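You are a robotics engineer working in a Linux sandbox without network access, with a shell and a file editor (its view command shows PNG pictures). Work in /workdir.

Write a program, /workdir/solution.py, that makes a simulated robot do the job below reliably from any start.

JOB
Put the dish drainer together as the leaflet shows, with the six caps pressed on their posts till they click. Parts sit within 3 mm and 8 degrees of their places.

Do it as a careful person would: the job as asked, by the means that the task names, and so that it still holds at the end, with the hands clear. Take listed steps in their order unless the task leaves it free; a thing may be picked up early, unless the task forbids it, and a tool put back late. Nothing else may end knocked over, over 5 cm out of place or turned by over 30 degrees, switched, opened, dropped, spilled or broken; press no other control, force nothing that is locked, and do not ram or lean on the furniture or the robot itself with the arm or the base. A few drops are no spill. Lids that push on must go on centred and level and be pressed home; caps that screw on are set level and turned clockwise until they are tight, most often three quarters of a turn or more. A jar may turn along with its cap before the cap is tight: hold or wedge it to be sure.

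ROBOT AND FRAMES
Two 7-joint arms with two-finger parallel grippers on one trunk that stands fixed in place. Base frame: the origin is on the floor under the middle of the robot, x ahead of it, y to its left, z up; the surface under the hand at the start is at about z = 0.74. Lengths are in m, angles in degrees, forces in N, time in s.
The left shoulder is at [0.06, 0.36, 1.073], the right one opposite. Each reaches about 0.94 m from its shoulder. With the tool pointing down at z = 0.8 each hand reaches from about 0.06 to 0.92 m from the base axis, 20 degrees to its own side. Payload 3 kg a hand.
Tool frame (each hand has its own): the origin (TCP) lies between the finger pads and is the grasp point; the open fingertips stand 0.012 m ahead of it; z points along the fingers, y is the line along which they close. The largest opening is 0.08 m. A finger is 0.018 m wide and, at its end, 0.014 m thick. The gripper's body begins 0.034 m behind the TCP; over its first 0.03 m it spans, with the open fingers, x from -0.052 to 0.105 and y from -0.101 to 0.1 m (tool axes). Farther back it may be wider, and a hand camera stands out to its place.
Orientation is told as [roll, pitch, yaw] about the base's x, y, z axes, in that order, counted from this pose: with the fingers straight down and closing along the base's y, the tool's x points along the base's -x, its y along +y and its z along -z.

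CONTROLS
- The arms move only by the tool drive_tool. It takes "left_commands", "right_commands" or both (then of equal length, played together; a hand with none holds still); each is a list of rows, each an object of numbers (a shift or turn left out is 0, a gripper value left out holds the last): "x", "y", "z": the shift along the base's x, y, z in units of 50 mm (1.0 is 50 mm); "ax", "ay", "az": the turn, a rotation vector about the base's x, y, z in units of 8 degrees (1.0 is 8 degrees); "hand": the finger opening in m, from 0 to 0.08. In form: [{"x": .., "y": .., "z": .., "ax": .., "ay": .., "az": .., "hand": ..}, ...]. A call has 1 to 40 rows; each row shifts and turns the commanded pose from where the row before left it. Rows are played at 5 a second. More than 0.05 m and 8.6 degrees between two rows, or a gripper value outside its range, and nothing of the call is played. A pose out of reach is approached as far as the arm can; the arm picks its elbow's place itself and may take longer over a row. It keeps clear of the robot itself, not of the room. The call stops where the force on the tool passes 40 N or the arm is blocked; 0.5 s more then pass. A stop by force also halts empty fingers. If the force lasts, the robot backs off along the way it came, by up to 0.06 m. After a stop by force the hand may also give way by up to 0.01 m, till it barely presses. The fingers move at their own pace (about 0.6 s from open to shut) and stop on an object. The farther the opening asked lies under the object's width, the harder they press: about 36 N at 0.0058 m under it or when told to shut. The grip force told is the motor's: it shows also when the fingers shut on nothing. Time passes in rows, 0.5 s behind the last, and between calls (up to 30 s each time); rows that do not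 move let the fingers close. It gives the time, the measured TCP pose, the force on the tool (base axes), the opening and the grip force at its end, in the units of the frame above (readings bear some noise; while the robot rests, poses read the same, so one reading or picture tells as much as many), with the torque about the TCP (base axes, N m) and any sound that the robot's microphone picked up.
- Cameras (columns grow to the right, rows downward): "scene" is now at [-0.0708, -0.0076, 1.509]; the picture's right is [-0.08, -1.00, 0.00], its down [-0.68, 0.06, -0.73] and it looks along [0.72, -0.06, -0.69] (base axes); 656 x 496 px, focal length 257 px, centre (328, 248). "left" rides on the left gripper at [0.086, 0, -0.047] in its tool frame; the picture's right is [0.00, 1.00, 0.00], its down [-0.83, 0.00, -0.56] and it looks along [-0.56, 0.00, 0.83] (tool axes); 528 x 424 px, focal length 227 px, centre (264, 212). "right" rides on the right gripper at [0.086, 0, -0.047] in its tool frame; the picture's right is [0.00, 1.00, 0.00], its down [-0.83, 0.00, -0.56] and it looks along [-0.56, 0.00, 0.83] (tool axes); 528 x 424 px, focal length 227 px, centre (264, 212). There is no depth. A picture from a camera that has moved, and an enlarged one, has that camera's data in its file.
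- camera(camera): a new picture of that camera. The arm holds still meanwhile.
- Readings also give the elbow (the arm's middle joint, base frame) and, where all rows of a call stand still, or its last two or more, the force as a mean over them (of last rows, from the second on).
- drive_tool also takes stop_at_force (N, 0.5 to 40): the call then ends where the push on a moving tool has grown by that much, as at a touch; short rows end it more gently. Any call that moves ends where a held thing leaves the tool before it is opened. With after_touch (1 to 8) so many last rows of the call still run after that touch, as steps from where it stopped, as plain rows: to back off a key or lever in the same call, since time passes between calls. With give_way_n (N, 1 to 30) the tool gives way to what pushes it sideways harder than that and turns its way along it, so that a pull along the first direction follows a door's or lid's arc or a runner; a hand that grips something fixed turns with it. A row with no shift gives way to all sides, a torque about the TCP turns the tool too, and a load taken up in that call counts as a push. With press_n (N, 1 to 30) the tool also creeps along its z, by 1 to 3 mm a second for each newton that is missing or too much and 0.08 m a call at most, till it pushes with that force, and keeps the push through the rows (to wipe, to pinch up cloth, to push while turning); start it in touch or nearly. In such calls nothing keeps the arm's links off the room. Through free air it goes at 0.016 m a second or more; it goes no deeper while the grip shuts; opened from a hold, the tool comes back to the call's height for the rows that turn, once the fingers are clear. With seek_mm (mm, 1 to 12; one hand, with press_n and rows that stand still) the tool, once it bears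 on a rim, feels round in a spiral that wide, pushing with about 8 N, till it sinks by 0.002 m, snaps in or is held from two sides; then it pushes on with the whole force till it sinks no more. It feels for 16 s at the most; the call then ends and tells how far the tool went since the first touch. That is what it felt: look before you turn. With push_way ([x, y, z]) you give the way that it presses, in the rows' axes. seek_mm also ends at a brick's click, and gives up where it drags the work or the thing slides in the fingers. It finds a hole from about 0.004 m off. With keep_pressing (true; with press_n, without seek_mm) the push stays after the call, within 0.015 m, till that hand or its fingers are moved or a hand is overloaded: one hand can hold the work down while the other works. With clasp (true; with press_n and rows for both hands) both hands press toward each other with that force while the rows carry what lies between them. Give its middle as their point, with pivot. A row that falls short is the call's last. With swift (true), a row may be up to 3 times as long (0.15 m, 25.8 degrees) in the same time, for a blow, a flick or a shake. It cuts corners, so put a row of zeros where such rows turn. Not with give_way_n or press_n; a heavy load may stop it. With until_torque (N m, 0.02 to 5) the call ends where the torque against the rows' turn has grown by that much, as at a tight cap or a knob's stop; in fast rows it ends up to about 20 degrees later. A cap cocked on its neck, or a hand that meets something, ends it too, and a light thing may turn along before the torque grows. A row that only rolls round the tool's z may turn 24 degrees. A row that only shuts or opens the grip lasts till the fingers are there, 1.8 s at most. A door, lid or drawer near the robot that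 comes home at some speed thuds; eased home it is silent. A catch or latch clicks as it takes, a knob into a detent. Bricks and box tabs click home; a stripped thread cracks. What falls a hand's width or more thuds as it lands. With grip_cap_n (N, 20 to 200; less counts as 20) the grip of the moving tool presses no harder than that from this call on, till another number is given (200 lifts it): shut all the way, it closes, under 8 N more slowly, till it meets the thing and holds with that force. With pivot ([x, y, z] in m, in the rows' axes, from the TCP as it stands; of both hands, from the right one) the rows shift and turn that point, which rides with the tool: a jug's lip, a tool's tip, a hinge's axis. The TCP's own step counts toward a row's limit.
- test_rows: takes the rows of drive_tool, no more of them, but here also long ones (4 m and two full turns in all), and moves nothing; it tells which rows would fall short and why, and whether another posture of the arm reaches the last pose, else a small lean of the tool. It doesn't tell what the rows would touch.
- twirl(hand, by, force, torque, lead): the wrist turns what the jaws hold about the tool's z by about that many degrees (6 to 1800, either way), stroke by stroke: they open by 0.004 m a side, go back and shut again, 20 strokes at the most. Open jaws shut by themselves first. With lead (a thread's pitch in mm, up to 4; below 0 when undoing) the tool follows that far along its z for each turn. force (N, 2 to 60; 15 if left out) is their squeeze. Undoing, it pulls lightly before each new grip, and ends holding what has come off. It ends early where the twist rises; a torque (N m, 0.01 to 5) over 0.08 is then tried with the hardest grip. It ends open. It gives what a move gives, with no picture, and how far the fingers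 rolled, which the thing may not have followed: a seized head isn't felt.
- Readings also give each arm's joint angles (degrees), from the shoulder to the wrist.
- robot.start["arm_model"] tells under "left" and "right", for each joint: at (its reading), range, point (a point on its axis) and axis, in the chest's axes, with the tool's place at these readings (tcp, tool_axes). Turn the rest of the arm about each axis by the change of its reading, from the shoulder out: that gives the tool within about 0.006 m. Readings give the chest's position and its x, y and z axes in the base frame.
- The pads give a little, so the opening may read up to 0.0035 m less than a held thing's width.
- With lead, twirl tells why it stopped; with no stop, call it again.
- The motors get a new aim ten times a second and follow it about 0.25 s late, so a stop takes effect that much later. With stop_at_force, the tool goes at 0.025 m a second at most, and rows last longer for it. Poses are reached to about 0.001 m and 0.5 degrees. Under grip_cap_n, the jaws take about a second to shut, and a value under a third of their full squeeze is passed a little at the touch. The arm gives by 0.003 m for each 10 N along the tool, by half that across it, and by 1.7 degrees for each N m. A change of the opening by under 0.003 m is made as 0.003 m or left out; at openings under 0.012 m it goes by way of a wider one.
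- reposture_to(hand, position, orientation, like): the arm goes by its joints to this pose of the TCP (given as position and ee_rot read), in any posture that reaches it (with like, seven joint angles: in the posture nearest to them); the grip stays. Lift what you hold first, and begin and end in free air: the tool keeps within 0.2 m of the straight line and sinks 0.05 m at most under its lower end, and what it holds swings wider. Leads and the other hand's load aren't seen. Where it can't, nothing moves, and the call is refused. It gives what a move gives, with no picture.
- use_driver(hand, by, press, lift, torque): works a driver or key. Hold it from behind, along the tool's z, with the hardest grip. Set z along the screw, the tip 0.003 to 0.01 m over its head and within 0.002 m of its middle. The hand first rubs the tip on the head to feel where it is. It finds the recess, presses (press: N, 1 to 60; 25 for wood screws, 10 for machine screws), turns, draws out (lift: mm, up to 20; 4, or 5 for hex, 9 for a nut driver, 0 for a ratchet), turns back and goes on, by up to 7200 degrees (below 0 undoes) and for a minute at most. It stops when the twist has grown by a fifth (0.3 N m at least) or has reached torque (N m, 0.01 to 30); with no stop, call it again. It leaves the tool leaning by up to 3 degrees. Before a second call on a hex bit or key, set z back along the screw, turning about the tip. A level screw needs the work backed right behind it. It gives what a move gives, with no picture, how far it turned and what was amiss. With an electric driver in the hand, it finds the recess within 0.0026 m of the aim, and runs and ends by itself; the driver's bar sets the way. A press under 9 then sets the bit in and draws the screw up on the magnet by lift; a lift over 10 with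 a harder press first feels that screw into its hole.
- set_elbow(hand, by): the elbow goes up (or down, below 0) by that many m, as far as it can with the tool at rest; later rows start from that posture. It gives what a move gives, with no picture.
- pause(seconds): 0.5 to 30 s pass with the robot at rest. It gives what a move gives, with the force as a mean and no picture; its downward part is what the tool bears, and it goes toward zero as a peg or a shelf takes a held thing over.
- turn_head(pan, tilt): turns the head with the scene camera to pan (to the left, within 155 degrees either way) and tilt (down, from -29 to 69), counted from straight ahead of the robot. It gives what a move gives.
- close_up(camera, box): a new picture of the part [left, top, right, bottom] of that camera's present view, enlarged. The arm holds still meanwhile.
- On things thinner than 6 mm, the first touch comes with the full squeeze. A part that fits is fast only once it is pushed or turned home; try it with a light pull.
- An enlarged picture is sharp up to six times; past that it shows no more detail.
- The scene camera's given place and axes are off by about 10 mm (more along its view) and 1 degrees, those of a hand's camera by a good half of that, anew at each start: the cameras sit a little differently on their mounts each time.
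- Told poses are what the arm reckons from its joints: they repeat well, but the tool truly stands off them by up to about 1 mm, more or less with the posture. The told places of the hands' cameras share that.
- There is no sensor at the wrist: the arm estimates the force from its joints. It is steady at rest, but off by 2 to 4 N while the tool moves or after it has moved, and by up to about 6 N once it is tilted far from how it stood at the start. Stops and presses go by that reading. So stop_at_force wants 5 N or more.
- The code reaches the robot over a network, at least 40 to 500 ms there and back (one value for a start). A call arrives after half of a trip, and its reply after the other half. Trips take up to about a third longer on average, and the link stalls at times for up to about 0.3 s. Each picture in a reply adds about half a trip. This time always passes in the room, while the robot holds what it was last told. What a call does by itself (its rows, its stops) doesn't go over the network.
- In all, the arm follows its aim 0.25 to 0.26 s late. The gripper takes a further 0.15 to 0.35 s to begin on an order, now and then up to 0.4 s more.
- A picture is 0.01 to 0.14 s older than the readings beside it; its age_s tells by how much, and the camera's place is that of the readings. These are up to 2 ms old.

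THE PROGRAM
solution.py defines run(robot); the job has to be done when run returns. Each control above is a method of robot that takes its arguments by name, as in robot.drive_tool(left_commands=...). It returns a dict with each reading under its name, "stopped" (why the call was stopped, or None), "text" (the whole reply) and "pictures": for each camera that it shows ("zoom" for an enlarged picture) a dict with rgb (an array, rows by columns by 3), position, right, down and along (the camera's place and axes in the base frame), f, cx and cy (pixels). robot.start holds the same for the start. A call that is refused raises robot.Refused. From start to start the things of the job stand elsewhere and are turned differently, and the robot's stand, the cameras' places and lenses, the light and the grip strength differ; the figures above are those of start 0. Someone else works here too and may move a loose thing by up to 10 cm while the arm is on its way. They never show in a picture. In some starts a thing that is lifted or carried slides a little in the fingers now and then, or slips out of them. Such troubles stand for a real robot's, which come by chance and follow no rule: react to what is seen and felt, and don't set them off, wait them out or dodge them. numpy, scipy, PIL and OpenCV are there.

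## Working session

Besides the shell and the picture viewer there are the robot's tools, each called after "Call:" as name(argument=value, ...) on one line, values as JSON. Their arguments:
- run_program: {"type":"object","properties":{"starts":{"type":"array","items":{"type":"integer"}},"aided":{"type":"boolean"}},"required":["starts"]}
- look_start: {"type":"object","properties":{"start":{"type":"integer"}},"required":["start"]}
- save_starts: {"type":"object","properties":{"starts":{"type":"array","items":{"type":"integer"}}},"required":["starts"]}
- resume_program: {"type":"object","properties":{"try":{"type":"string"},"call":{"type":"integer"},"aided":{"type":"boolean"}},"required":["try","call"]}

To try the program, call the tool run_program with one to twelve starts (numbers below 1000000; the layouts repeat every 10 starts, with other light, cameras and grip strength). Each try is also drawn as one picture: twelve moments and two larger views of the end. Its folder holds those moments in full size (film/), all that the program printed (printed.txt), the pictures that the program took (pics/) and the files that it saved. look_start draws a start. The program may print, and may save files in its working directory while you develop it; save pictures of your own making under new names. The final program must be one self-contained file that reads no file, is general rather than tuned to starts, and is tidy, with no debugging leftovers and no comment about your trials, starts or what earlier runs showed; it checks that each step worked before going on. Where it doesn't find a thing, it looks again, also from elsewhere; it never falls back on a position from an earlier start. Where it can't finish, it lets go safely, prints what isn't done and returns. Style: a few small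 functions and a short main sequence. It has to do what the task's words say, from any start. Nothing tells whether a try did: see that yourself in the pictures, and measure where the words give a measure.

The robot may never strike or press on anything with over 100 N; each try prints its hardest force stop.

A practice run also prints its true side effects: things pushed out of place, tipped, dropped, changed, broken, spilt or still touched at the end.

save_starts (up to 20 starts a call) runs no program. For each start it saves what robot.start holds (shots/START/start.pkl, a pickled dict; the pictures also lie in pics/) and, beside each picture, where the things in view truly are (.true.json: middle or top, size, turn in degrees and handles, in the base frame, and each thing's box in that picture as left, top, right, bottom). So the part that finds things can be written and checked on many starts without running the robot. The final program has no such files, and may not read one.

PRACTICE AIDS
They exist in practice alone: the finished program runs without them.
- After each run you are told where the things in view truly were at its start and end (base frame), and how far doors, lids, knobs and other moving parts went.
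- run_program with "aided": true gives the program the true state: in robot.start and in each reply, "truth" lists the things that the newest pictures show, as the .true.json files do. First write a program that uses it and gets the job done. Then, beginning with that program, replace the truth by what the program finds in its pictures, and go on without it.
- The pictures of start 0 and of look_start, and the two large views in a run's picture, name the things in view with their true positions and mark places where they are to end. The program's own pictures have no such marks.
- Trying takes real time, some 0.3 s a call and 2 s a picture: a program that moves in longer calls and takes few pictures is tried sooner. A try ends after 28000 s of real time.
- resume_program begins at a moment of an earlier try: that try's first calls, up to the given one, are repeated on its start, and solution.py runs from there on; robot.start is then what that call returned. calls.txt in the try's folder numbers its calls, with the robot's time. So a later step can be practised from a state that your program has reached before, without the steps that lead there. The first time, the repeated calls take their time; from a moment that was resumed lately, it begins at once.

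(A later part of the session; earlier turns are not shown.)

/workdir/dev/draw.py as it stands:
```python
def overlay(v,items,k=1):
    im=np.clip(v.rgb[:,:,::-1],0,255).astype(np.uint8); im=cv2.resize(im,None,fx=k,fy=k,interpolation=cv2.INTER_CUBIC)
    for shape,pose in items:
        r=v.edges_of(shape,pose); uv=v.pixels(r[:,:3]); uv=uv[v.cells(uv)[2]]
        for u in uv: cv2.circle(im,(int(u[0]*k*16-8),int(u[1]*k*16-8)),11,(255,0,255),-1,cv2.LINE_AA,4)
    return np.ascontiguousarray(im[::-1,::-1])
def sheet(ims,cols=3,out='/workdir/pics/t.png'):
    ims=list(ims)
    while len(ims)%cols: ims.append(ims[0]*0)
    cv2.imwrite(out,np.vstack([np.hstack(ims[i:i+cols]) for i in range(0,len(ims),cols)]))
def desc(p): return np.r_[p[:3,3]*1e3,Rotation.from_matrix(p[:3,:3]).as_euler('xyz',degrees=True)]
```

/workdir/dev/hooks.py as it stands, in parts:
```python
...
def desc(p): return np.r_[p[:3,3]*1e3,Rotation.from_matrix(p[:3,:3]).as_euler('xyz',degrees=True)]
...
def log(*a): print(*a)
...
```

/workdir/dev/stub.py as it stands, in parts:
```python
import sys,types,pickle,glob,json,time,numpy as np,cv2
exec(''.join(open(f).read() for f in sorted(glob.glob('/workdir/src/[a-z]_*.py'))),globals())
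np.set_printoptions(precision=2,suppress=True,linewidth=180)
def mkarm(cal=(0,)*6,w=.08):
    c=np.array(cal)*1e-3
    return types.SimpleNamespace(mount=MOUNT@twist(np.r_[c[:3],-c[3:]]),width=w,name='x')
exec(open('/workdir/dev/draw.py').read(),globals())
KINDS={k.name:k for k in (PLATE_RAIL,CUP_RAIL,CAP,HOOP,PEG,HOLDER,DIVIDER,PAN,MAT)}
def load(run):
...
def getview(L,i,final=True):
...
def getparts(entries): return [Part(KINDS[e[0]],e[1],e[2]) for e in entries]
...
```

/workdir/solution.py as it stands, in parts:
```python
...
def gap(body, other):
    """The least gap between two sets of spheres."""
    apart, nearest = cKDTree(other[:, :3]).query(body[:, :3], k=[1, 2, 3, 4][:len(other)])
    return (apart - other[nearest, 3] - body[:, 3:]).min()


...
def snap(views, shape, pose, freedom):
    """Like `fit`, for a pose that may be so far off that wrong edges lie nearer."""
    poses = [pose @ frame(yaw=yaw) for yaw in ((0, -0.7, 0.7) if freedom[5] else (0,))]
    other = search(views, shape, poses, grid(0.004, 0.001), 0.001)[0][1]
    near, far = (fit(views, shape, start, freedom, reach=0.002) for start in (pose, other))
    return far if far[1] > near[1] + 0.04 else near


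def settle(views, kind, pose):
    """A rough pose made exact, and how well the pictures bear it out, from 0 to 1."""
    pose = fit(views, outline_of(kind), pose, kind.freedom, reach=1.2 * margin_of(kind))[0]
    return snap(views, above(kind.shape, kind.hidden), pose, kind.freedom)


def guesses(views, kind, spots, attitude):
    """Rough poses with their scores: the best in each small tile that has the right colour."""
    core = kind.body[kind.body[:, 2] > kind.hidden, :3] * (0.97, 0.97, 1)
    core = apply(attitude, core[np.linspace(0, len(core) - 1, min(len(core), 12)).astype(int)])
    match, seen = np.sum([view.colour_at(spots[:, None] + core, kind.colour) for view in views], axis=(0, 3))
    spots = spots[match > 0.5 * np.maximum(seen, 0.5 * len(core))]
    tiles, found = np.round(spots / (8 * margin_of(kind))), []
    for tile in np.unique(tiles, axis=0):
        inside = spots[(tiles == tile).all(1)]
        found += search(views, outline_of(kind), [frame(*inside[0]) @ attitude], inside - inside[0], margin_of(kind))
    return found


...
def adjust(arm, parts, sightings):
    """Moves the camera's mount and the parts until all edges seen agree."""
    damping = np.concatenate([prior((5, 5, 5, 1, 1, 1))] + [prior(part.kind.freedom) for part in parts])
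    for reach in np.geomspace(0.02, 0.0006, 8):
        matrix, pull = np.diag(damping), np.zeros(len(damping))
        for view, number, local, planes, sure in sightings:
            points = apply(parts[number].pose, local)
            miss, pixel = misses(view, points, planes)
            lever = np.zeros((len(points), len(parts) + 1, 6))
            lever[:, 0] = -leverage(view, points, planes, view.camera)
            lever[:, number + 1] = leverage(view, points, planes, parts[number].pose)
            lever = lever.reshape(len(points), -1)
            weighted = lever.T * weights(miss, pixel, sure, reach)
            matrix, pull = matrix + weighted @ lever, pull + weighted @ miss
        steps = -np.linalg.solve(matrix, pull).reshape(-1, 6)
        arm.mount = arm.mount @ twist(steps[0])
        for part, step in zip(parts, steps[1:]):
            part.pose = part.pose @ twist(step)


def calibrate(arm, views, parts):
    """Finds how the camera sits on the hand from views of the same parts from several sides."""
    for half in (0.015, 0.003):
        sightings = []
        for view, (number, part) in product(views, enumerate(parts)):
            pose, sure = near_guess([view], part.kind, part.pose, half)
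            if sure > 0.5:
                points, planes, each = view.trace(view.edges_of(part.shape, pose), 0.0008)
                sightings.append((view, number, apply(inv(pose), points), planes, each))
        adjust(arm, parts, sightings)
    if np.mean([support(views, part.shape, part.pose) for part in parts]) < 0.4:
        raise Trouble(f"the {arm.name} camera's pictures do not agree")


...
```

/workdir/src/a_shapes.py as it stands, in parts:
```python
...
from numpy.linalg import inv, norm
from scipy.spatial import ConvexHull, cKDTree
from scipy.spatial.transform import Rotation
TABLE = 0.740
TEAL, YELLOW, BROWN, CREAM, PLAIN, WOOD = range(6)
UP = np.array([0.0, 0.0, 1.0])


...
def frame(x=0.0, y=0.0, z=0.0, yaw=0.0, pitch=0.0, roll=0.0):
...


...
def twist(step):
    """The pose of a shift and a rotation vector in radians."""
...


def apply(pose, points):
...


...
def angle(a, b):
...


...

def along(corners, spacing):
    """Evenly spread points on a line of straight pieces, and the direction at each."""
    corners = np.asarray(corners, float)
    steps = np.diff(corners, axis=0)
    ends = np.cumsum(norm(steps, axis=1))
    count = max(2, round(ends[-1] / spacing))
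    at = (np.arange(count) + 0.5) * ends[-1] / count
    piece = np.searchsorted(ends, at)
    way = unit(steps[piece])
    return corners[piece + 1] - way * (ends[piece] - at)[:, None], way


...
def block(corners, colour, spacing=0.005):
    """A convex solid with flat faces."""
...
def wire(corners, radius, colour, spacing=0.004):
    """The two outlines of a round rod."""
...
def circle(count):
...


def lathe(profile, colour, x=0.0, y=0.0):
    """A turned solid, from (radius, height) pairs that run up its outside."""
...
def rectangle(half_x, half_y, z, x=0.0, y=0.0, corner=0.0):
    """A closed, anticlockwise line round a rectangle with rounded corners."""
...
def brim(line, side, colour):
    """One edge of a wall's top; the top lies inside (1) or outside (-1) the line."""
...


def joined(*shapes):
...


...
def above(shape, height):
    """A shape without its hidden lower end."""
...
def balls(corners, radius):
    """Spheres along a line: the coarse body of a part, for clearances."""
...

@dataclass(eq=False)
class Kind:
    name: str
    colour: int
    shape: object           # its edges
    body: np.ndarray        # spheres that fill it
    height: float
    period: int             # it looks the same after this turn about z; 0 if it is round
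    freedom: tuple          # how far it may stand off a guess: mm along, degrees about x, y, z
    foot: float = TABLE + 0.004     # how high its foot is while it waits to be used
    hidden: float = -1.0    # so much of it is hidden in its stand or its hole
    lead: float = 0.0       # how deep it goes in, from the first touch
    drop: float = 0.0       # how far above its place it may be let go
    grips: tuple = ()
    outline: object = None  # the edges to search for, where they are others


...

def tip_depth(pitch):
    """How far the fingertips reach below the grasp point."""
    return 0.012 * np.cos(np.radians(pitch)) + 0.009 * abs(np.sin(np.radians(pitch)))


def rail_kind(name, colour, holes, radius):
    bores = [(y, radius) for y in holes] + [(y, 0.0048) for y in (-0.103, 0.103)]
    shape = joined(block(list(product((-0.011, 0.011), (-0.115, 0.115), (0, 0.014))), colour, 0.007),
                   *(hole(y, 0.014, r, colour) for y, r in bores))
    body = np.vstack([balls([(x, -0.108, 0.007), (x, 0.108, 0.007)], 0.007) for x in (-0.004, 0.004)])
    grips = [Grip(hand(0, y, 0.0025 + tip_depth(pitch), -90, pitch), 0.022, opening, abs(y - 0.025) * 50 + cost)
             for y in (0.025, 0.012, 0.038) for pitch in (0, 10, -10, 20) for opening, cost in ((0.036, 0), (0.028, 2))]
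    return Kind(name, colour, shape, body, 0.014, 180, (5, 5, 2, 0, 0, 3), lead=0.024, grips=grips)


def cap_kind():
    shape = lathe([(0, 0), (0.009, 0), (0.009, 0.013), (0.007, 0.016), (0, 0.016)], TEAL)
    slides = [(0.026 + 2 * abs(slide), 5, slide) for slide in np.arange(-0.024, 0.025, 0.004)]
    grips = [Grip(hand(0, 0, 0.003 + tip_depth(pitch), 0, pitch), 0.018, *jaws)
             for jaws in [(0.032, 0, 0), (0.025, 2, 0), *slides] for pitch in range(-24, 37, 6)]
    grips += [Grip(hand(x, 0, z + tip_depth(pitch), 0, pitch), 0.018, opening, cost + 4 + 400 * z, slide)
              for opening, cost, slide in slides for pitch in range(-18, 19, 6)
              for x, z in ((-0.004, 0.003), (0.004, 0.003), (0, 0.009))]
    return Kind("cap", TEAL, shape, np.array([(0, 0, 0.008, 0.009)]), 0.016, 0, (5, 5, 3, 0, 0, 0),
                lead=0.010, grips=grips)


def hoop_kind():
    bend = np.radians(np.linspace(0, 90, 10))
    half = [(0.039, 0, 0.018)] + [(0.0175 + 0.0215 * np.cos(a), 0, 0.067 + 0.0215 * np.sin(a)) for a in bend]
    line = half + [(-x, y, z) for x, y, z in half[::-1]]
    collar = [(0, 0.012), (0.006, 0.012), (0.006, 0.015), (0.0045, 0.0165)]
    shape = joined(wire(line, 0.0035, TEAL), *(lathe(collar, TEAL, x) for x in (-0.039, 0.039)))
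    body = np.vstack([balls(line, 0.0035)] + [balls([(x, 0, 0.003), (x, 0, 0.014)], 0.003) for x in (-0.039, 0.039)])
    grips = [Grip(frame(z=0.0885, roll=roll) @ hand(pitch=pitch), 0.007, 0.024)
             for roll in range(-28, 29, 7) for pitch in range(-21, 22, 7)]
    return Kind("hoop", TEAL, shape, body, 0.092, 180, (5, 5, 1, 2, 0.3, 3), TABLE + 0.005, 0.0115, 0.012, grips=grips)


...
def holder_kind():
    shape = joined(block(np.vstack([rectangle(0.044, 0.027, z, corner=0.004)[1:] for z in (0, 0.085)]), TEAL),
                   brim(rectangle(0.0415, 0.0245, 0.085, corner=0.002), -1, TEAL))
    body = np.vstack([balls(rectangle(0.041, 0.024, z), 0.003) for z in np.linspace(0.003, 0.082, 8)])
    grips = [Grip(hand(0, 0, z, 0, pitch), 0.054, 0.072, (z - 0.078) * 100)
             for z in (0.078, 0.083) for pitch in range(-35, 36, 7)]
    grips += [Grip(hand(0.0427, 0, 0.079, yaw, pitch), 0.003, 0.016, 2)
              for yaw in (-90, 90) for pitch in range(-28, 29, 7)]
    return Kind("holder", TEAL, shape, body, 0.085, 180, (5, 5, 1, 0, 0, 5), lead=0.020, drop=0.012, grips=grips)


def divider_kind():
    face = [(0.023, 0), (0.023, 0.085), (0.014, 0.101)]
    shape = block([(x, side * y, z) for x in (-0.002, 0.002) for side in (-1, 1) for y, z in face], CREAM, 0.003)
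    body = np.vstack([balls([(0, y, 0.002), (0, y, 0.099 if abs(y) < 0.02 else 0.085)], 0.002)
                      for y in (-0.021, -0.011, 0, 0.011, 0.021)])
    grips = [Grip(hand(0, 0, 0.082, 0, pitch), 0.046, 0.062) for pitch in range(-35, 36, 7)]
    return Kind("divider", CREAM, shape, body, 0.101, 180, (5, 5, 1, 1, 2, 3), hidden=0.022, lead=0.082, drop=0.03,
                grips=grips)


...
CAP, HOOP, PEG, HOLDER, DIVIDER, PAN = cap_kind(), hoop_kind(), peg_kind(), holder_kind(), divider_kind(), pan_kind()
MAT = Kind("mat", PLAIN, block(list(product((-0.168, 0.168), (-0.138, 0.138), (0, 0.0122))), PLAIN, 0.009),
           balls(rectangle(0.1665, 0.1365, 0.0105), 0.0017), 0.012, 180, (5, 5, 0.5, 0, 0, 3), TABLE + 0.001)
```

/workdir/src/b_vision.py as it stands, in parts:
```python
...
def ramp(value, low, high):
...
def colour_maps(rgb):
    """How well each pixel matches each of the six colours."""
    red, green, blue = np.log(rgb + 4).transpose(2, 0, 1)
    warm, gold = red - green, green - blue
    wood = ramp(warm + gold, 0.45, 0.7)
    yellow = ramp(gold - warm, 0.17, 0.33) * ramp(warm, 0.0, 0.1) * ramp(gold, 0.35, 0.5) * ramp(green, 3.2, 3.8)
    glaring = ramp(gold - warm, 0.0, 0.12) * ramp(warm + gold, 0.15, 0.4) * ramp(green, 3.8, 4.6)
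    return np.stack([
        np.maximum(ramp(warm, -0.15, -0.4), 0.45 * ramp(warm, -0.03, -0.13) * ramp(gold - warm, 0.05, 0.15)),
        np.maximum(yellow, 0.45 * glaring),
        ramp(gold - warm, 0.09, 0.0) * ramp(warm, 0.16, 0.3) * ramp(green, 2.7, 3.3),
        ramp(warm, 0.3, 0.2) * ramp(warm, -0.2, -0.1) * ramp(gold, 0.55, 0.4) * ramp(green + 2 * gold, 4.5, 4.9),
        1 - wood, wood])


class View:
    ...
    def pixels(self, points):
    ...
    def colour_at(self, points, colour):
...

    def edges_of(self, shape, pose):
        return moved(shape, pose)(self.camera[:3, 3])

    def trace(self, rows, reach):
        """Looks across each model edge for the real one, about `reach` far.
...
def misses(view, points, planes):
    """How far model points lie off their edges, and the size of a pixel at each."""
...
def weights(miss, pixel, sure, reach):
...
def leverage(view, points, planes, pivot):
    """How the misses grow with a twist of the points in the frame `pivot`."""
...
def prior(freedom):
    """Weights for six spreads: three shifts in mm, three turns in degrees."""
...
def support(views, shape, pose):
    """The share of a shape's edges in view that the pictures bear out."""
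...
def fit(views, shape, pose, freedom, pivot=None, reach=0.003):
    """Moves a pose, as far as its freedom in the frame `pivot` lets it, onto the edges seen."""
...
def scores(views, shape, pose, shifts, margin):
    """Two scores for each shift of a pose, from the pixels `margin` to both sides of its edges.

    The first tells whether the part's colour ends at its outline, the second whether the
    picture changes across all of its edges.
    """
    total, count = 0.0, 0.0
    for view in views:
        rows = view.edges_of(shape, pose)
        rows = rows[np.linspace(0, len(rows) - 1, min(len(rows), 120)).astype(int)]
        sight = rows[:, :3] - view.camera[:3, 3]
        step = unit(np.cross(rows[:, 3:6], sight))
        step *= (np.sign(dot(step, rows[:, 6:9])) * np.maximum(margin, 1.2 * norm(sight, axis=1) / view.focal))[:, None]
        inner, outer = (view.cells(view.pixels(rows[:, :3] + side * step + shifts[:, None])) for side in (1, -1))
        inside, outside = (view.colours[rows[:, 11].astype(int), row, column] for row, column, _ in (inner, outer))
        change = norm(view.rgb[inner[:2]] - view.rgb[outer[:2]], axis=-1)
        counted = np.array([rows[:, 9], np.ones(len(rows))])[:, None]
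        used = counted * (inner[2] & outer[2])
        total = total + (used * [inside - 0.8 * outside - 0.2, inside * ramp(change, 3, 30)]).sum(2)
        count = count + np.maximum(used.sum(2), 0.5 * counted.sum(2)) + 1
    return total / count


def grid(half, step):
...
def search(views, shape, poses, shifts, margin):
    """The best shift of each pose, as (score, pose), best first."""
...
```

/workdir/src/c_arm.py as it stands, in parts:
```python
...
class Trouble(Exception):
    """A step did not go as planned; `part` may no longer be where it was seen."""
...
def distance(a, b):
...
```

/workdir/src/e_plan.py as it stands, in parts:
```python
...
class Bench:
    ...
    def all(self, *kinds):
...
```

View /workdir/pics/t.png

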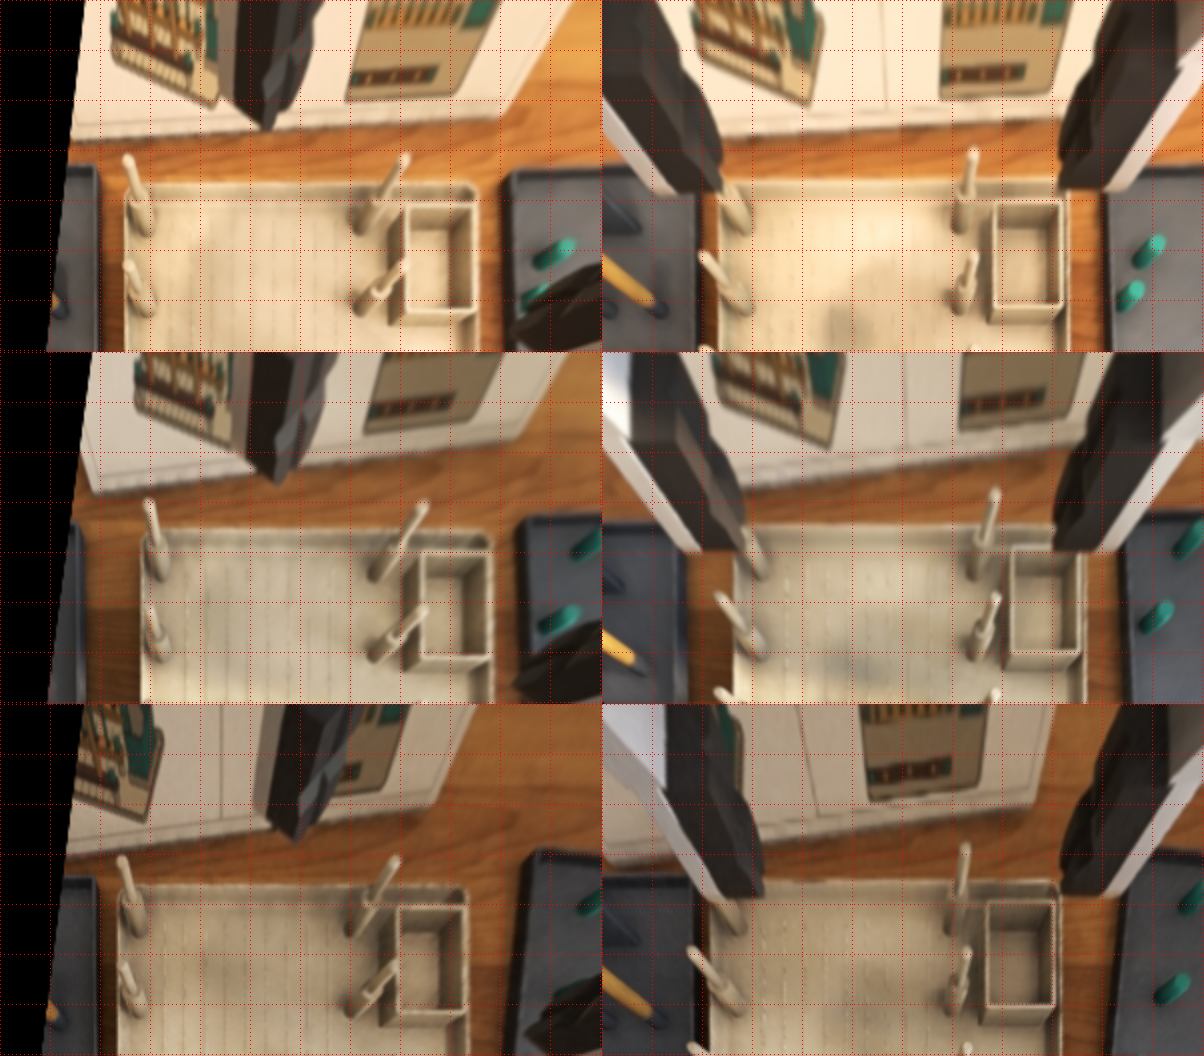

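```bash
cd /workdir; cp -r src src_022; python3 - <<'E'
p='src/a_shapes.py'; s=open(p).read()
s=s.replace('''UP = np.array([0.0, 0.0, 1.0])
''','''X, Y, UP = np.eye(3)
''')
s=s.replace('''    grips: tuple = ()
    outline''','''    grips: tuple = ()       # how to take it as it stands
    handles: tuple = ()     # where to take it if it has fallen
    rests: tuple = ()       # (pitch, roll) at which it may be set down, the best first
    outline''')
s=s.replace('''def tip_depth(pitch):''','''@dataclass(eq=False)
class Handle:
    centre: tuple
    width: float
    axis: np.ndarray        # a rod is taken across its axis, anything else along it
    rod: bool = False


def tip_depth(pitch):''')
s=s.replace('''    return Kind(name, colour, shape, body, 0.014, 180, (5, 5, 2, 0, 0, 3), lead=0.024, grips=grips)
''','''    handles = [Handle((0, y, 0.007), width, axis) for y in (-0.05, -0.025, 0, 0.025, 0.05)
               for width, axis in ((0.022, X), (0.014, UP))]
    return Kind(name, colour, shape, body, 0.014, 180, (5, 5, 2, 0, 0, 3), lead=0.024, grips=grips,
                handles=handles, rests=((0, 0), (40, 0)))
''')
s=s.replace('''    shape = lathe([(0, 0), (0.009, 0), (0.009, 0.013)''','''    shape = lathe([(0.0047, 0.01), (0.0047, 0), (0.009, 0), (0.009, 0.013)''')
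s=s.replace("for pitch in range(-24, 37, 6)]","for pitch in range(-24, 49, 6)]")
s=s.replace('''                lead=0.010, grips=grips)
''','''                lead=0.010, grips=grips, handles=[Handle((0, 0, 0.007), 0.018, UP, True)],
                rests=((0, 0), (22, 0), (90, 0), (112, 0)))
''')
s=s.replace('''    shape = joined(wire(line, 0.0035, TEAL), *(lathe(collar, TEAL, x) for x in (-0.039, 0.039)))
''','''    tenon = [(0, 0), (0.003, 0), (0.003, 0.005)]
    shape = joined(wire(line, 0.0035, TEAL), *(lathe(end, TEAL, x) for end in (collar, tenon) for x in (-0.039, 0.039)))
''')
s=s.replace('''    return Kind("hoop", TEAL, shape, body, 0.092, 180, (5, 5, 1, 2, 0.3, 3), TABLE + 0.005, 0.0115, 0.012, grips=grips)
''','''    handles = [Handle((x, 0, z), 0.007, UP, True) for x in (-0.039, 0.039) for z in (0.063, 0.05, 0.035)]
    return Kind("hoop", TEAL, shape, body, 0.092, 180, (5, 5, 1, 2, 0.3, 3), TABLE + 0.005, 0.0115, 0.012, 0.004, grips,
                [*handles, Handle((0, 0, 0.0885), 0.007, X, True)], ((0, 90), (0, 60), (0, 30)))
''')
s=s.replace('''                TABLE + 0.005, 0.0115, 0.012, grips=grips)
''','''                TABLE + 0.005, 0.0115, 0.012, 0.0, grips, [Handle((0, 0, z), 0.015, UP, True) for z in (0.098, 0.08, 0.06)],
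                ((90, 0), (60, 0), (30, 0)))
''')
s=s.replace('''    return Kind("holder", TEAL, shape, body, 0.085, 180, (5, 5, 1, 0, 0, 5), lead=0.020, drop=0.012, grips=grips)
''','''    handles = [Handle((x, 0, z), 0.054, Y) for x in (-0.033, 0.033) for z in (0.012, 0.073)]
    handles += [Handle((x, y, 0.078), 0.003, X) for x in (-0.0427, 0.0427) for y in (-0.008, 0, 0.008)]
    return Kind("holder", TEAL, shape, body, 0.085, 180, (5, 5, 1, 0, 0, 5), lead=0.020, drop=0.012, grips=grips,
                handles=handles, rests=((0, 0), (25, 0), (0, 22), (90, 0), (112, 0)))
''')
s=s.replace('''hidden=0.022, lead=0.082, drop=0.03,
                grips=grips)''','''hidden=0.022, lead=0.082, drop=0.045,
                grips=grips, handles=[Handle((0, 0, 0.08), 0.046, Y), Handle((0, 0, 0.065), 0.046, Y), Handle((0, 0, 0.09), 0.004, X)],
                rests=((90, 0), (60, 0), (30, 0)))''')
i=s.index('MAT = Kind(')
s=s[:i]+'''MAT = Kind("mat", PLAIN, joined(block(list(product((-0.169, 0.169), (-0.139, 0.139), (0, 0.012))), PLAIN, 0.009),
                                brim(rectangle(0.166, 0.136, 0.012), -1, PLAIN)),
           balls(rectangle(0.1675, 0.1375, 0.0103), 0.0017), 0.012, 180, (5, 5, 0.5, 0, 0, 3), TABLE + 0.001)
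'''
open(p,'w').write(s)

p='src/b_vision.py'; s=open(p).read()
s=s.replace('''        ramp(gold - warm, 0.09, 0.0) * ramp(warm, 0.16, 0.3) * ramp(green, 2.7, 3.3),
''','''        ramp(gold - warm, 0.09, 0.0) * np.maximum(ramp(warm, 0.16, 0.3) * ramp(green, 2.7, 3.3), 0.45 * ramp(warm, 0.0, 0.1)),
''')
s=s.replace('''    def edges_of(self''','''    def cover(self, spheres):
        """Leaves what these spheres hide out of all searches."""
        for pixel, depth, radius in zip(self.pixels(spheres[:, :3]), apply(inv(self.camera), spheres[:, :3])[:, 2], spheres[:, 3]):
            if depth > 0.02:
                cv2.circle(self.clear, pixel.astype(int).tolist(), int(self.focal * radius / depth) + 1, 0, -1)

    def edges_of(self''')
open(p,'w').write(s)
E
cat > src/d_find.py <<'E'


# ---------------------------------------------------------------- finding parts

ANYHOW = (5, 5, 5, 5, 5, 5)


@dataclass(eq=False)
class Part:
    kind: Kind
    pose: np.ndarray
    place: np.ndarray = None    # its pose in the pan's frame, once it is put in
    held: bool = False
    stray: bool = False         # it has left its first place and may lie in any way
    checked: bool = False       # it has just been looked at from all sides
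    snapped: bool = False
    lost: bool = False

    @property
    def shape(self):
        return self.kind.shape if self.stray else above(self.kind.shape, self.kind.hidden)

    @property
    def freedom(self):
        return ANYHOW if self.stray else self.kind.freedom

    @property
    def middle(self):
        return apply(self.pose, (0, 0, self.kind.height / 2))

    @property
    def body(self):
        return body_at(self.kind, self.pose)


def body_at(kind, pose):
    return np.c_[apply(pose, kind.body[:, :3]), kind.body[:, 3]]


def gap(body, other):
    """The least gap between two sets of spheres."""
    apart, nearest = cKDTree(other[:, :3]).query(body[:, :3], k=[1, 2, 3, 4][:len(other)])
    return (apart - other[nearest, 3] - body[:, 3:]).min()


def thinned(rows, count):
    return rows[np.linspace(0, len(rows) - 1, min(len(rows), count)).astype(int)]


def outline_of(part):
    return part.kind.outline or part.shape


def margin_of(kind):
    return 0.007 if kind in (PAN, MAT) else 0.0025


def snap(views, shape, pose, freedom):
    """Like `fit`, for a pose that may be so far off that wrong edges lie nearer."""
    poses = [pose @ frame(yaw=yaw) for yaw in ((0, -0.7, 0.7) if freedom[5] else (0,))]
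    other = search(views, shape, poses, grid(0.004, 0.001), 0.001)[0][1]
    near, far = (fit(views, shape, start, freedom, reach=0.002) for start in (pose, other))
    return far if far[1] > near[1] + 0.04 else near


def settle(views, part, pose):
    """A rough pose made exact, and how well the pictures bear it out, from 0 to 1."""
    pose = fit(views, outline_of(part), pose, part.freedom, reach=1.2 * margin_of(part.kind))[0]
    return snap(views, part.shape, pose, part.freedom)


def near_guess(views, part, half=0.012):
    """Like `settle`, for a part that may be some millimetres and degrees off its pose."""
    poses = [part.pose @ frame(yaw=yaw) for yaw in ((0, -3, 3) if part.kind.period else (0,))]
    return settle(views, part, search(views, outline_of(part), poses, grid(half, 0.0015), margin_of(part.kind))[0][1])


def likeness(views, part, pose, edges):
    """How sure it is, by edges and colour together, that the part is at this pose."""
    colour = scores(views, outline_of(part), pose, np.zeros((1, 3)), margin_of(part.kind))[0, 0]
    return np.sqrt(edges * max(colour, 0) / 0.8)


def guesses(views, part, spots, attitude):
    """Rough poses with their scores: the best in each small tile that has the right colour."""
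    kind = part.kind
    core = apply(attitude, thinned(kind.body[kind.body[:, 2] > kind.hidden, :3], 12) * (0.97, 0.97, 1))
    match, seen = np.sum([view.colour_at(spots[:, None] + core, kind.colour) for view in views], axis=(0, 3))
    spots = spots[match > 0.5 * np.maximum(seen, 0.5 * len(core))]
    tiles, found = np.round(spots / (8 * margin_of(kind))), []
    for tile in np.unique(tiles, axis=0):
        inside = spots[(tiles == tile).all(1)]
        found += search(views, outline_of(part), [frame(*inside[0]) @ attitude], inside - inside[0], margin_of(kind))
    return found


def find(views, kind, centre, half, yaws, count=1, others=()):
    """Up to `count` upright parts of a kind within `half` of a point, apart from the others given."""
    model, spots = Part(kind, None), grid(half, 1.2 * margin_of(kind)) + (*centre[:2], 0)
    rough = [guess for yaw in yaws for guess in guesses(views, model, spots, frame(z=kind.foot, yaw=yaw))]
    tried, fitted = [], []
    for score, pose in sorted(rough, key=lambda guess: -guess[0]):
        if score > 0.2 and len(tried) < 3 * count + 3 and all(distance(pose, other) > 5 * margin_of(kind) for other in tried):
            tried.append(pose)
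            pose, edges = settle(views, model, pose)
            fitted.append((pose, likeness(views, model, pose, edges)))
    found = []
    for pose, sure in sorted(fitted, key=lambda entry: -entry[1]):
        if sure > 0.35 and all(gap(body_at(kind, pose), other.body) > -0.002 for other in [*found, *others]):
            found.append(Part(kind, pose))
    return found[:count]


def clouds(views, colour, centre, half):
    """The largest clumps of points over the table that have this colour from all sides."""
    flat = grid(half, 0.003) + (*centre[:2], 0)
    points = np.array([flat + (0, 0, z) for z in TABLE + np.arange(0.003, 0.15, 0.003)])
    match, seen = np.array([view.colour_at(points, colour) for view in views]).transpose(1, 0, 2, 3)
    count = seen.sum(0)
    filled = (count > 1) & ((np.log(np.maximum(match, 0.1)) * seen).sum(0) > -0.3 * count * (count - 1.5))
    filled = filled.reshape(len(points), round(len(flat) ** 0.5), -1)
    labels = ndimage.label(ndimage.binary_dilation(filled, iterations=3))[0][filled]
    points = points[filled.reshape(count.shape)]
    return [points[labels == label] for label in np.argsort(-np.bincount(labels))[:4] if (labels == label).sum() > 10]


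def aligned(model, cloud, turn):
    """The pose that lays model points onto a cloud of points, from a first turn."""
    pose, trees, ours, theirs = np.eye(4), (cKDTree(model), cKDTree(cloud)), model, cloud
    for _ in range(12):
        pose[:3, :3], pose[:3, 3] = turn, theirs.mean(0) - turn @ ours.mean(0)
        ours = np.vstack([model, model[trees[0].query(apply(inv(pose), cloud))[1]]])
        theirs = np.vstack([cloud[trees[1].query(apply(pose, model))[1]], cloud])
        left, _, right = np.linalg.svd((theirs - theirs.mean(0)).T @ (ours - ours.mean(0)) + 1e-6 * turn)
        turn = left @ np.diag([1, 1, np.linalg.det(left @ right)]) @ right
    return pose


def find_stray(views, part, half):
    """The likeliest pose of a part that may lie in any way within `half` of its last, and how sure it is."""
    kind, rough = part.kind, []
    shifts = 0.003 * np.array(list(product((-1, 0, 1), repeat=3)))
    for cloud in clouds(views, kind.colour, part.middle, half):
        poses = [aligned(thinned(kind.body[:, :3], 60), thinned(cloud, 200), turn)
                 for turn in Rotation.random(80, random_state=0).as_matrix()]
        rough += search(views, part.shape, poses, shifts, 0.002)
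    tried = [part.pose]
    for _, pose in sorted(rough, key=lambda guess: -guess[0]):
        if len(tried) < 12 and all(distance(pose, other) > 0.006 or angle(pose[:3, 2], other[:3, 2]) > 20 for other in tried):
            tried.append(pose)
    fitted = [fit(views, part.shape, fit(views, part.shape, pose, (5, 5, 5, 15, 15, 15), reach=0.006)[0], ANYHOW) for pose in tried]
    return max(((pose, likeness(views, part, pose, edges)) for pose, edges in fitted), key=lambda entry: entry[1])


def adjust(arm, parts, sightings):
    """Moves the camera's mount and the parts until all edges seen agree."""
    damping = np.concatenate([prior((5, 5, 5, 1, 1, 1))] + [prior(part.freedom) for part in parts])
    for reach in np.geomspace(0.02, 0.0006, 8):
        matrix, pull = np.diag(damping), np.zeros(len(damping))
        for view, number, local, planes, sure in sightings:
            points = apply(parts[number].pose, local)
            miss, pixel = misses(view, points, planes)
            lever = np.zeros((len(points), len(parts) + 1, 6))
            lever[:, 0] = -leverage(view, points, planes, view.camera)
            lever[:, number + 1] = leverage(view, points, planes, parts[number].pose)
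            lever = lever.reshape(len(points), -1)
            weighted = lever.T * weights(miss, pixel, sure, reach)
            matrix, pull = matrix + weighted @ lever, pull + weighted @ miss
        steps = -np.linalg.solve(matrix, pull).reshape(-1, 6)
        arm.mount = arm.mount @ twist(steps[0])
        for part, step in zip(parts, steps[1:]):
            part.pose = part.pose @ twist(step)


def calibrate(arm, views, parts):
    """Finds how the camera sits on the hand from views of the same parts from several sides."""
    for half in (0.015, 0.003):
        sightings = []
        for view, (number, part) in product(views, enumerate(parts)):
            pose, sure = near_guess([view], part, half)
            if sure > 0.5:
                points, planes, each = view.trace(view.edges_of(part.shape, pose), 0.0008)
                sightings.append((view, number, apply(inv(pose), points), planes, each))
        adjust(arm, parts, sightings)
    if np.mean([support(views, part.shape, part.pose) for part in parts]) < 0.4:
        raise Trouble(f"the {arm.name} camera's pictures do not agree")
E
sed -i 's/^from scipy.spatial import ConvexHull, cKDTree/from scipy import ndimage\nfrom scipy.spatial import ConvexHull, cKDTree/' src/a_shapes.py
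python3 - <<'E'
p='/workdir/src/d_find.py'; s=open(p).read()
f='''def thinned(rows, count):
    return rows[np.linspace(0, len(rows) - 1, min(len(rows), count)).astype(int)]


'''
open(p,'w').write(s.replace(f,''))
p='/workdir/src/a_shapes.py'; s=open(p).read()
open(p,'w').write(s.replace("def along(corners",f+"def along(corners"))
p='/workdir/src/b_vision.py'; s=open(p).read()
s=s.replace('''        rows = view.edges_of(shape, pose)
        rows = rows[np.linspace(0, len(rows) - 1, min(len(rows), 120)).astype(int)]
''','''        rows = thinned(view.edges_of(shape, pose), 120)
''')
open(p,'w').write(s)
E
cat > dev/t17.py <<'E'
# t17.py RUN:ids[:half] ... : runs find_stray on logged relocate views
exec(open('/workdir/dev/stub.py').read())
ims=[]
for a in sys.argv[1:]:
    r,ids,name=a.split(':'); L=load(r); ids=list(map(int,ids.split(','))); vs=[getview(L,i) for i in ids]
    P=getparts(vs[0].d['parts']); c=vs[1].camera; aim=c[:3,3]+c[:3,2]*(.75-c[2,3])/c[2,2]
    part=min([p for p in P if name in p.kind.name and p.place is None],key=lambda p:norm(p.middle[:2]-aim[:2])); part.stray=True
    for v,o in product(vs,P):
        if o is not part and o.kind.colour==part.kind.colour: v.cover(o.body+(0,0,0,.002))
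    t=time.time(); print([len(c) for c in clouds(vs,part.kind.colour,part.middle,.14)],end=' ')
    pose,s=find_stray(vs,part,.14); print(a,desc(pose),round(s,2),round(time.time()-t,1))
    for v in vs[:2]:
        im=overlay(v,[(part.shape,pose)],2); c=np.clip((v.size-v.pixels(apply(pose,(0,0,part.kind.height/2))))*2,0,v.size*2).astype(int)
        im=cv2.copyMakeBorder(im,200,200,200,200,0); ims.append(im[c[1]+70:c[1]+330,c[0]+20:c[0]+380])
sheet(ims,4)
E
python3 dev/t17.py 022_start39:118,119,120:hoop 022_start39:33,34,35:plate 022_start38:58,59,60:cap 021_start23:29,30,31:plate
```

```text
[1319] 022_start39:118,119,120:hoop [ 865.14 -357.78  749.11   85.88    0.77   97.  ] 0.8 2.0
[13209, 11631, 89, 30] 022_start39:33,34,35:plate [ 669.51  250.95  772.56 -176.17  -44.17  175.06] 0.48 2.8
[449] 022_start38:58,59,60:cap [ 874.28 -193.13  744.62    0.91    2.7  -177.39] 0.66 1.3
[9705] 021_start23:29,30,31:plate [ 626.51  355.49  766.22 -179.96  -45.82 -179.49] 0.69 1.2
```

View /workdir/pics/t.png

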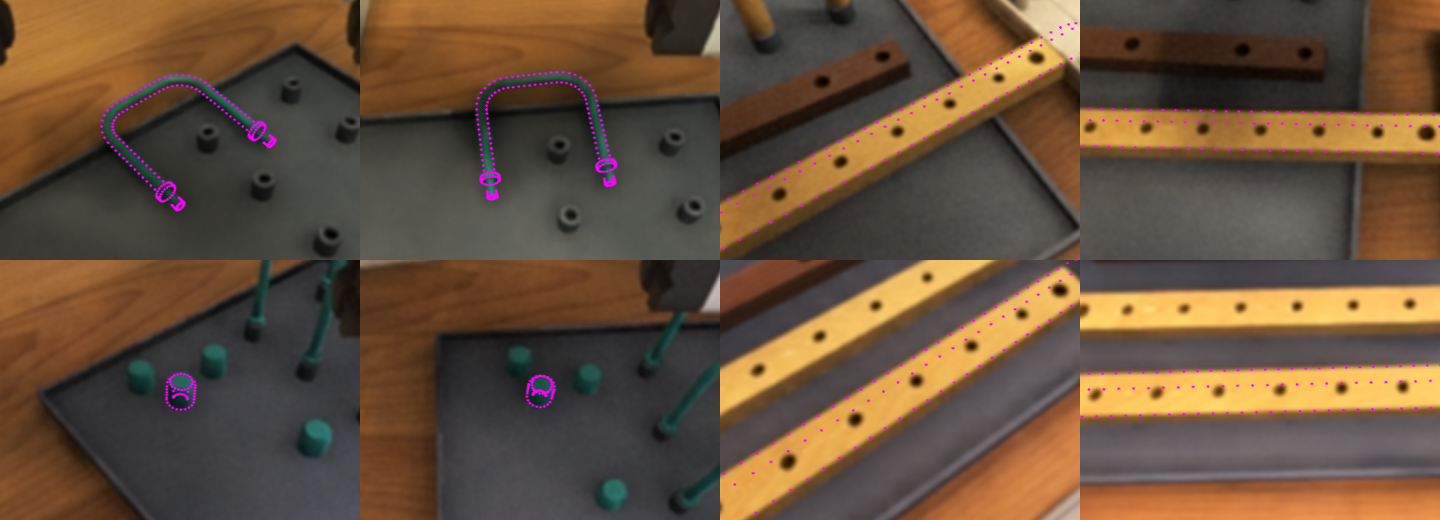

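```bash
cd /workdir; ls; ls src src_022 dev; wc -l src/*; cat dev/build.sh
```

```text
__pycache__
dev
pics
runs
shots
solution.py
src
src_022
start0
dev:
base.py
build.sh
dims.py
draw.py
efit.py
hooks.py
m_col.py
m_pan.py
m_parts.py
m_parts2.py
m_rail.py
mont.py
ortho.py
resume.py
show.py
state.py
stub.py
t1.py
t10.py
t11.py
t12.py
t13.py
t14.py
t15.py
t16.py
t17.py
t2.py
t3.py
t4.py
t5.py
t6.py
t7.py
t8.py
t9.py
x1.py

src:
a_shapes.py
b_vision.py
c_arm.py
d_find.py
e_plan.py
f_survey.py
g_steps.py
z_run.py

src_022:
a_shapes.py
b_vision.py
c_arm.py
d_find.py
e_plan.py
f_survey.py
g_steps.py
z_run.py
  404 src/a_shapes.py
  188 src/b_vision.py
  145 src/c_arm.py
  182 src/d_find.py
  174 src/e_plan.py
   77 src/f_survey.py
  296 src/g_steps.py
    9 src/z_run.py
 1475 total
#!/bin/bash
# build.sh [hookfile...] : concatenates src into solution.py, optionally with dev hooks
cd /workdir
cat src/[a-z]_*.py > solution.py
for h in "$@"; do cat dev/$h.py >> solution.py; done
python3 -m py_compile solution.py && wc -l solution.py
```

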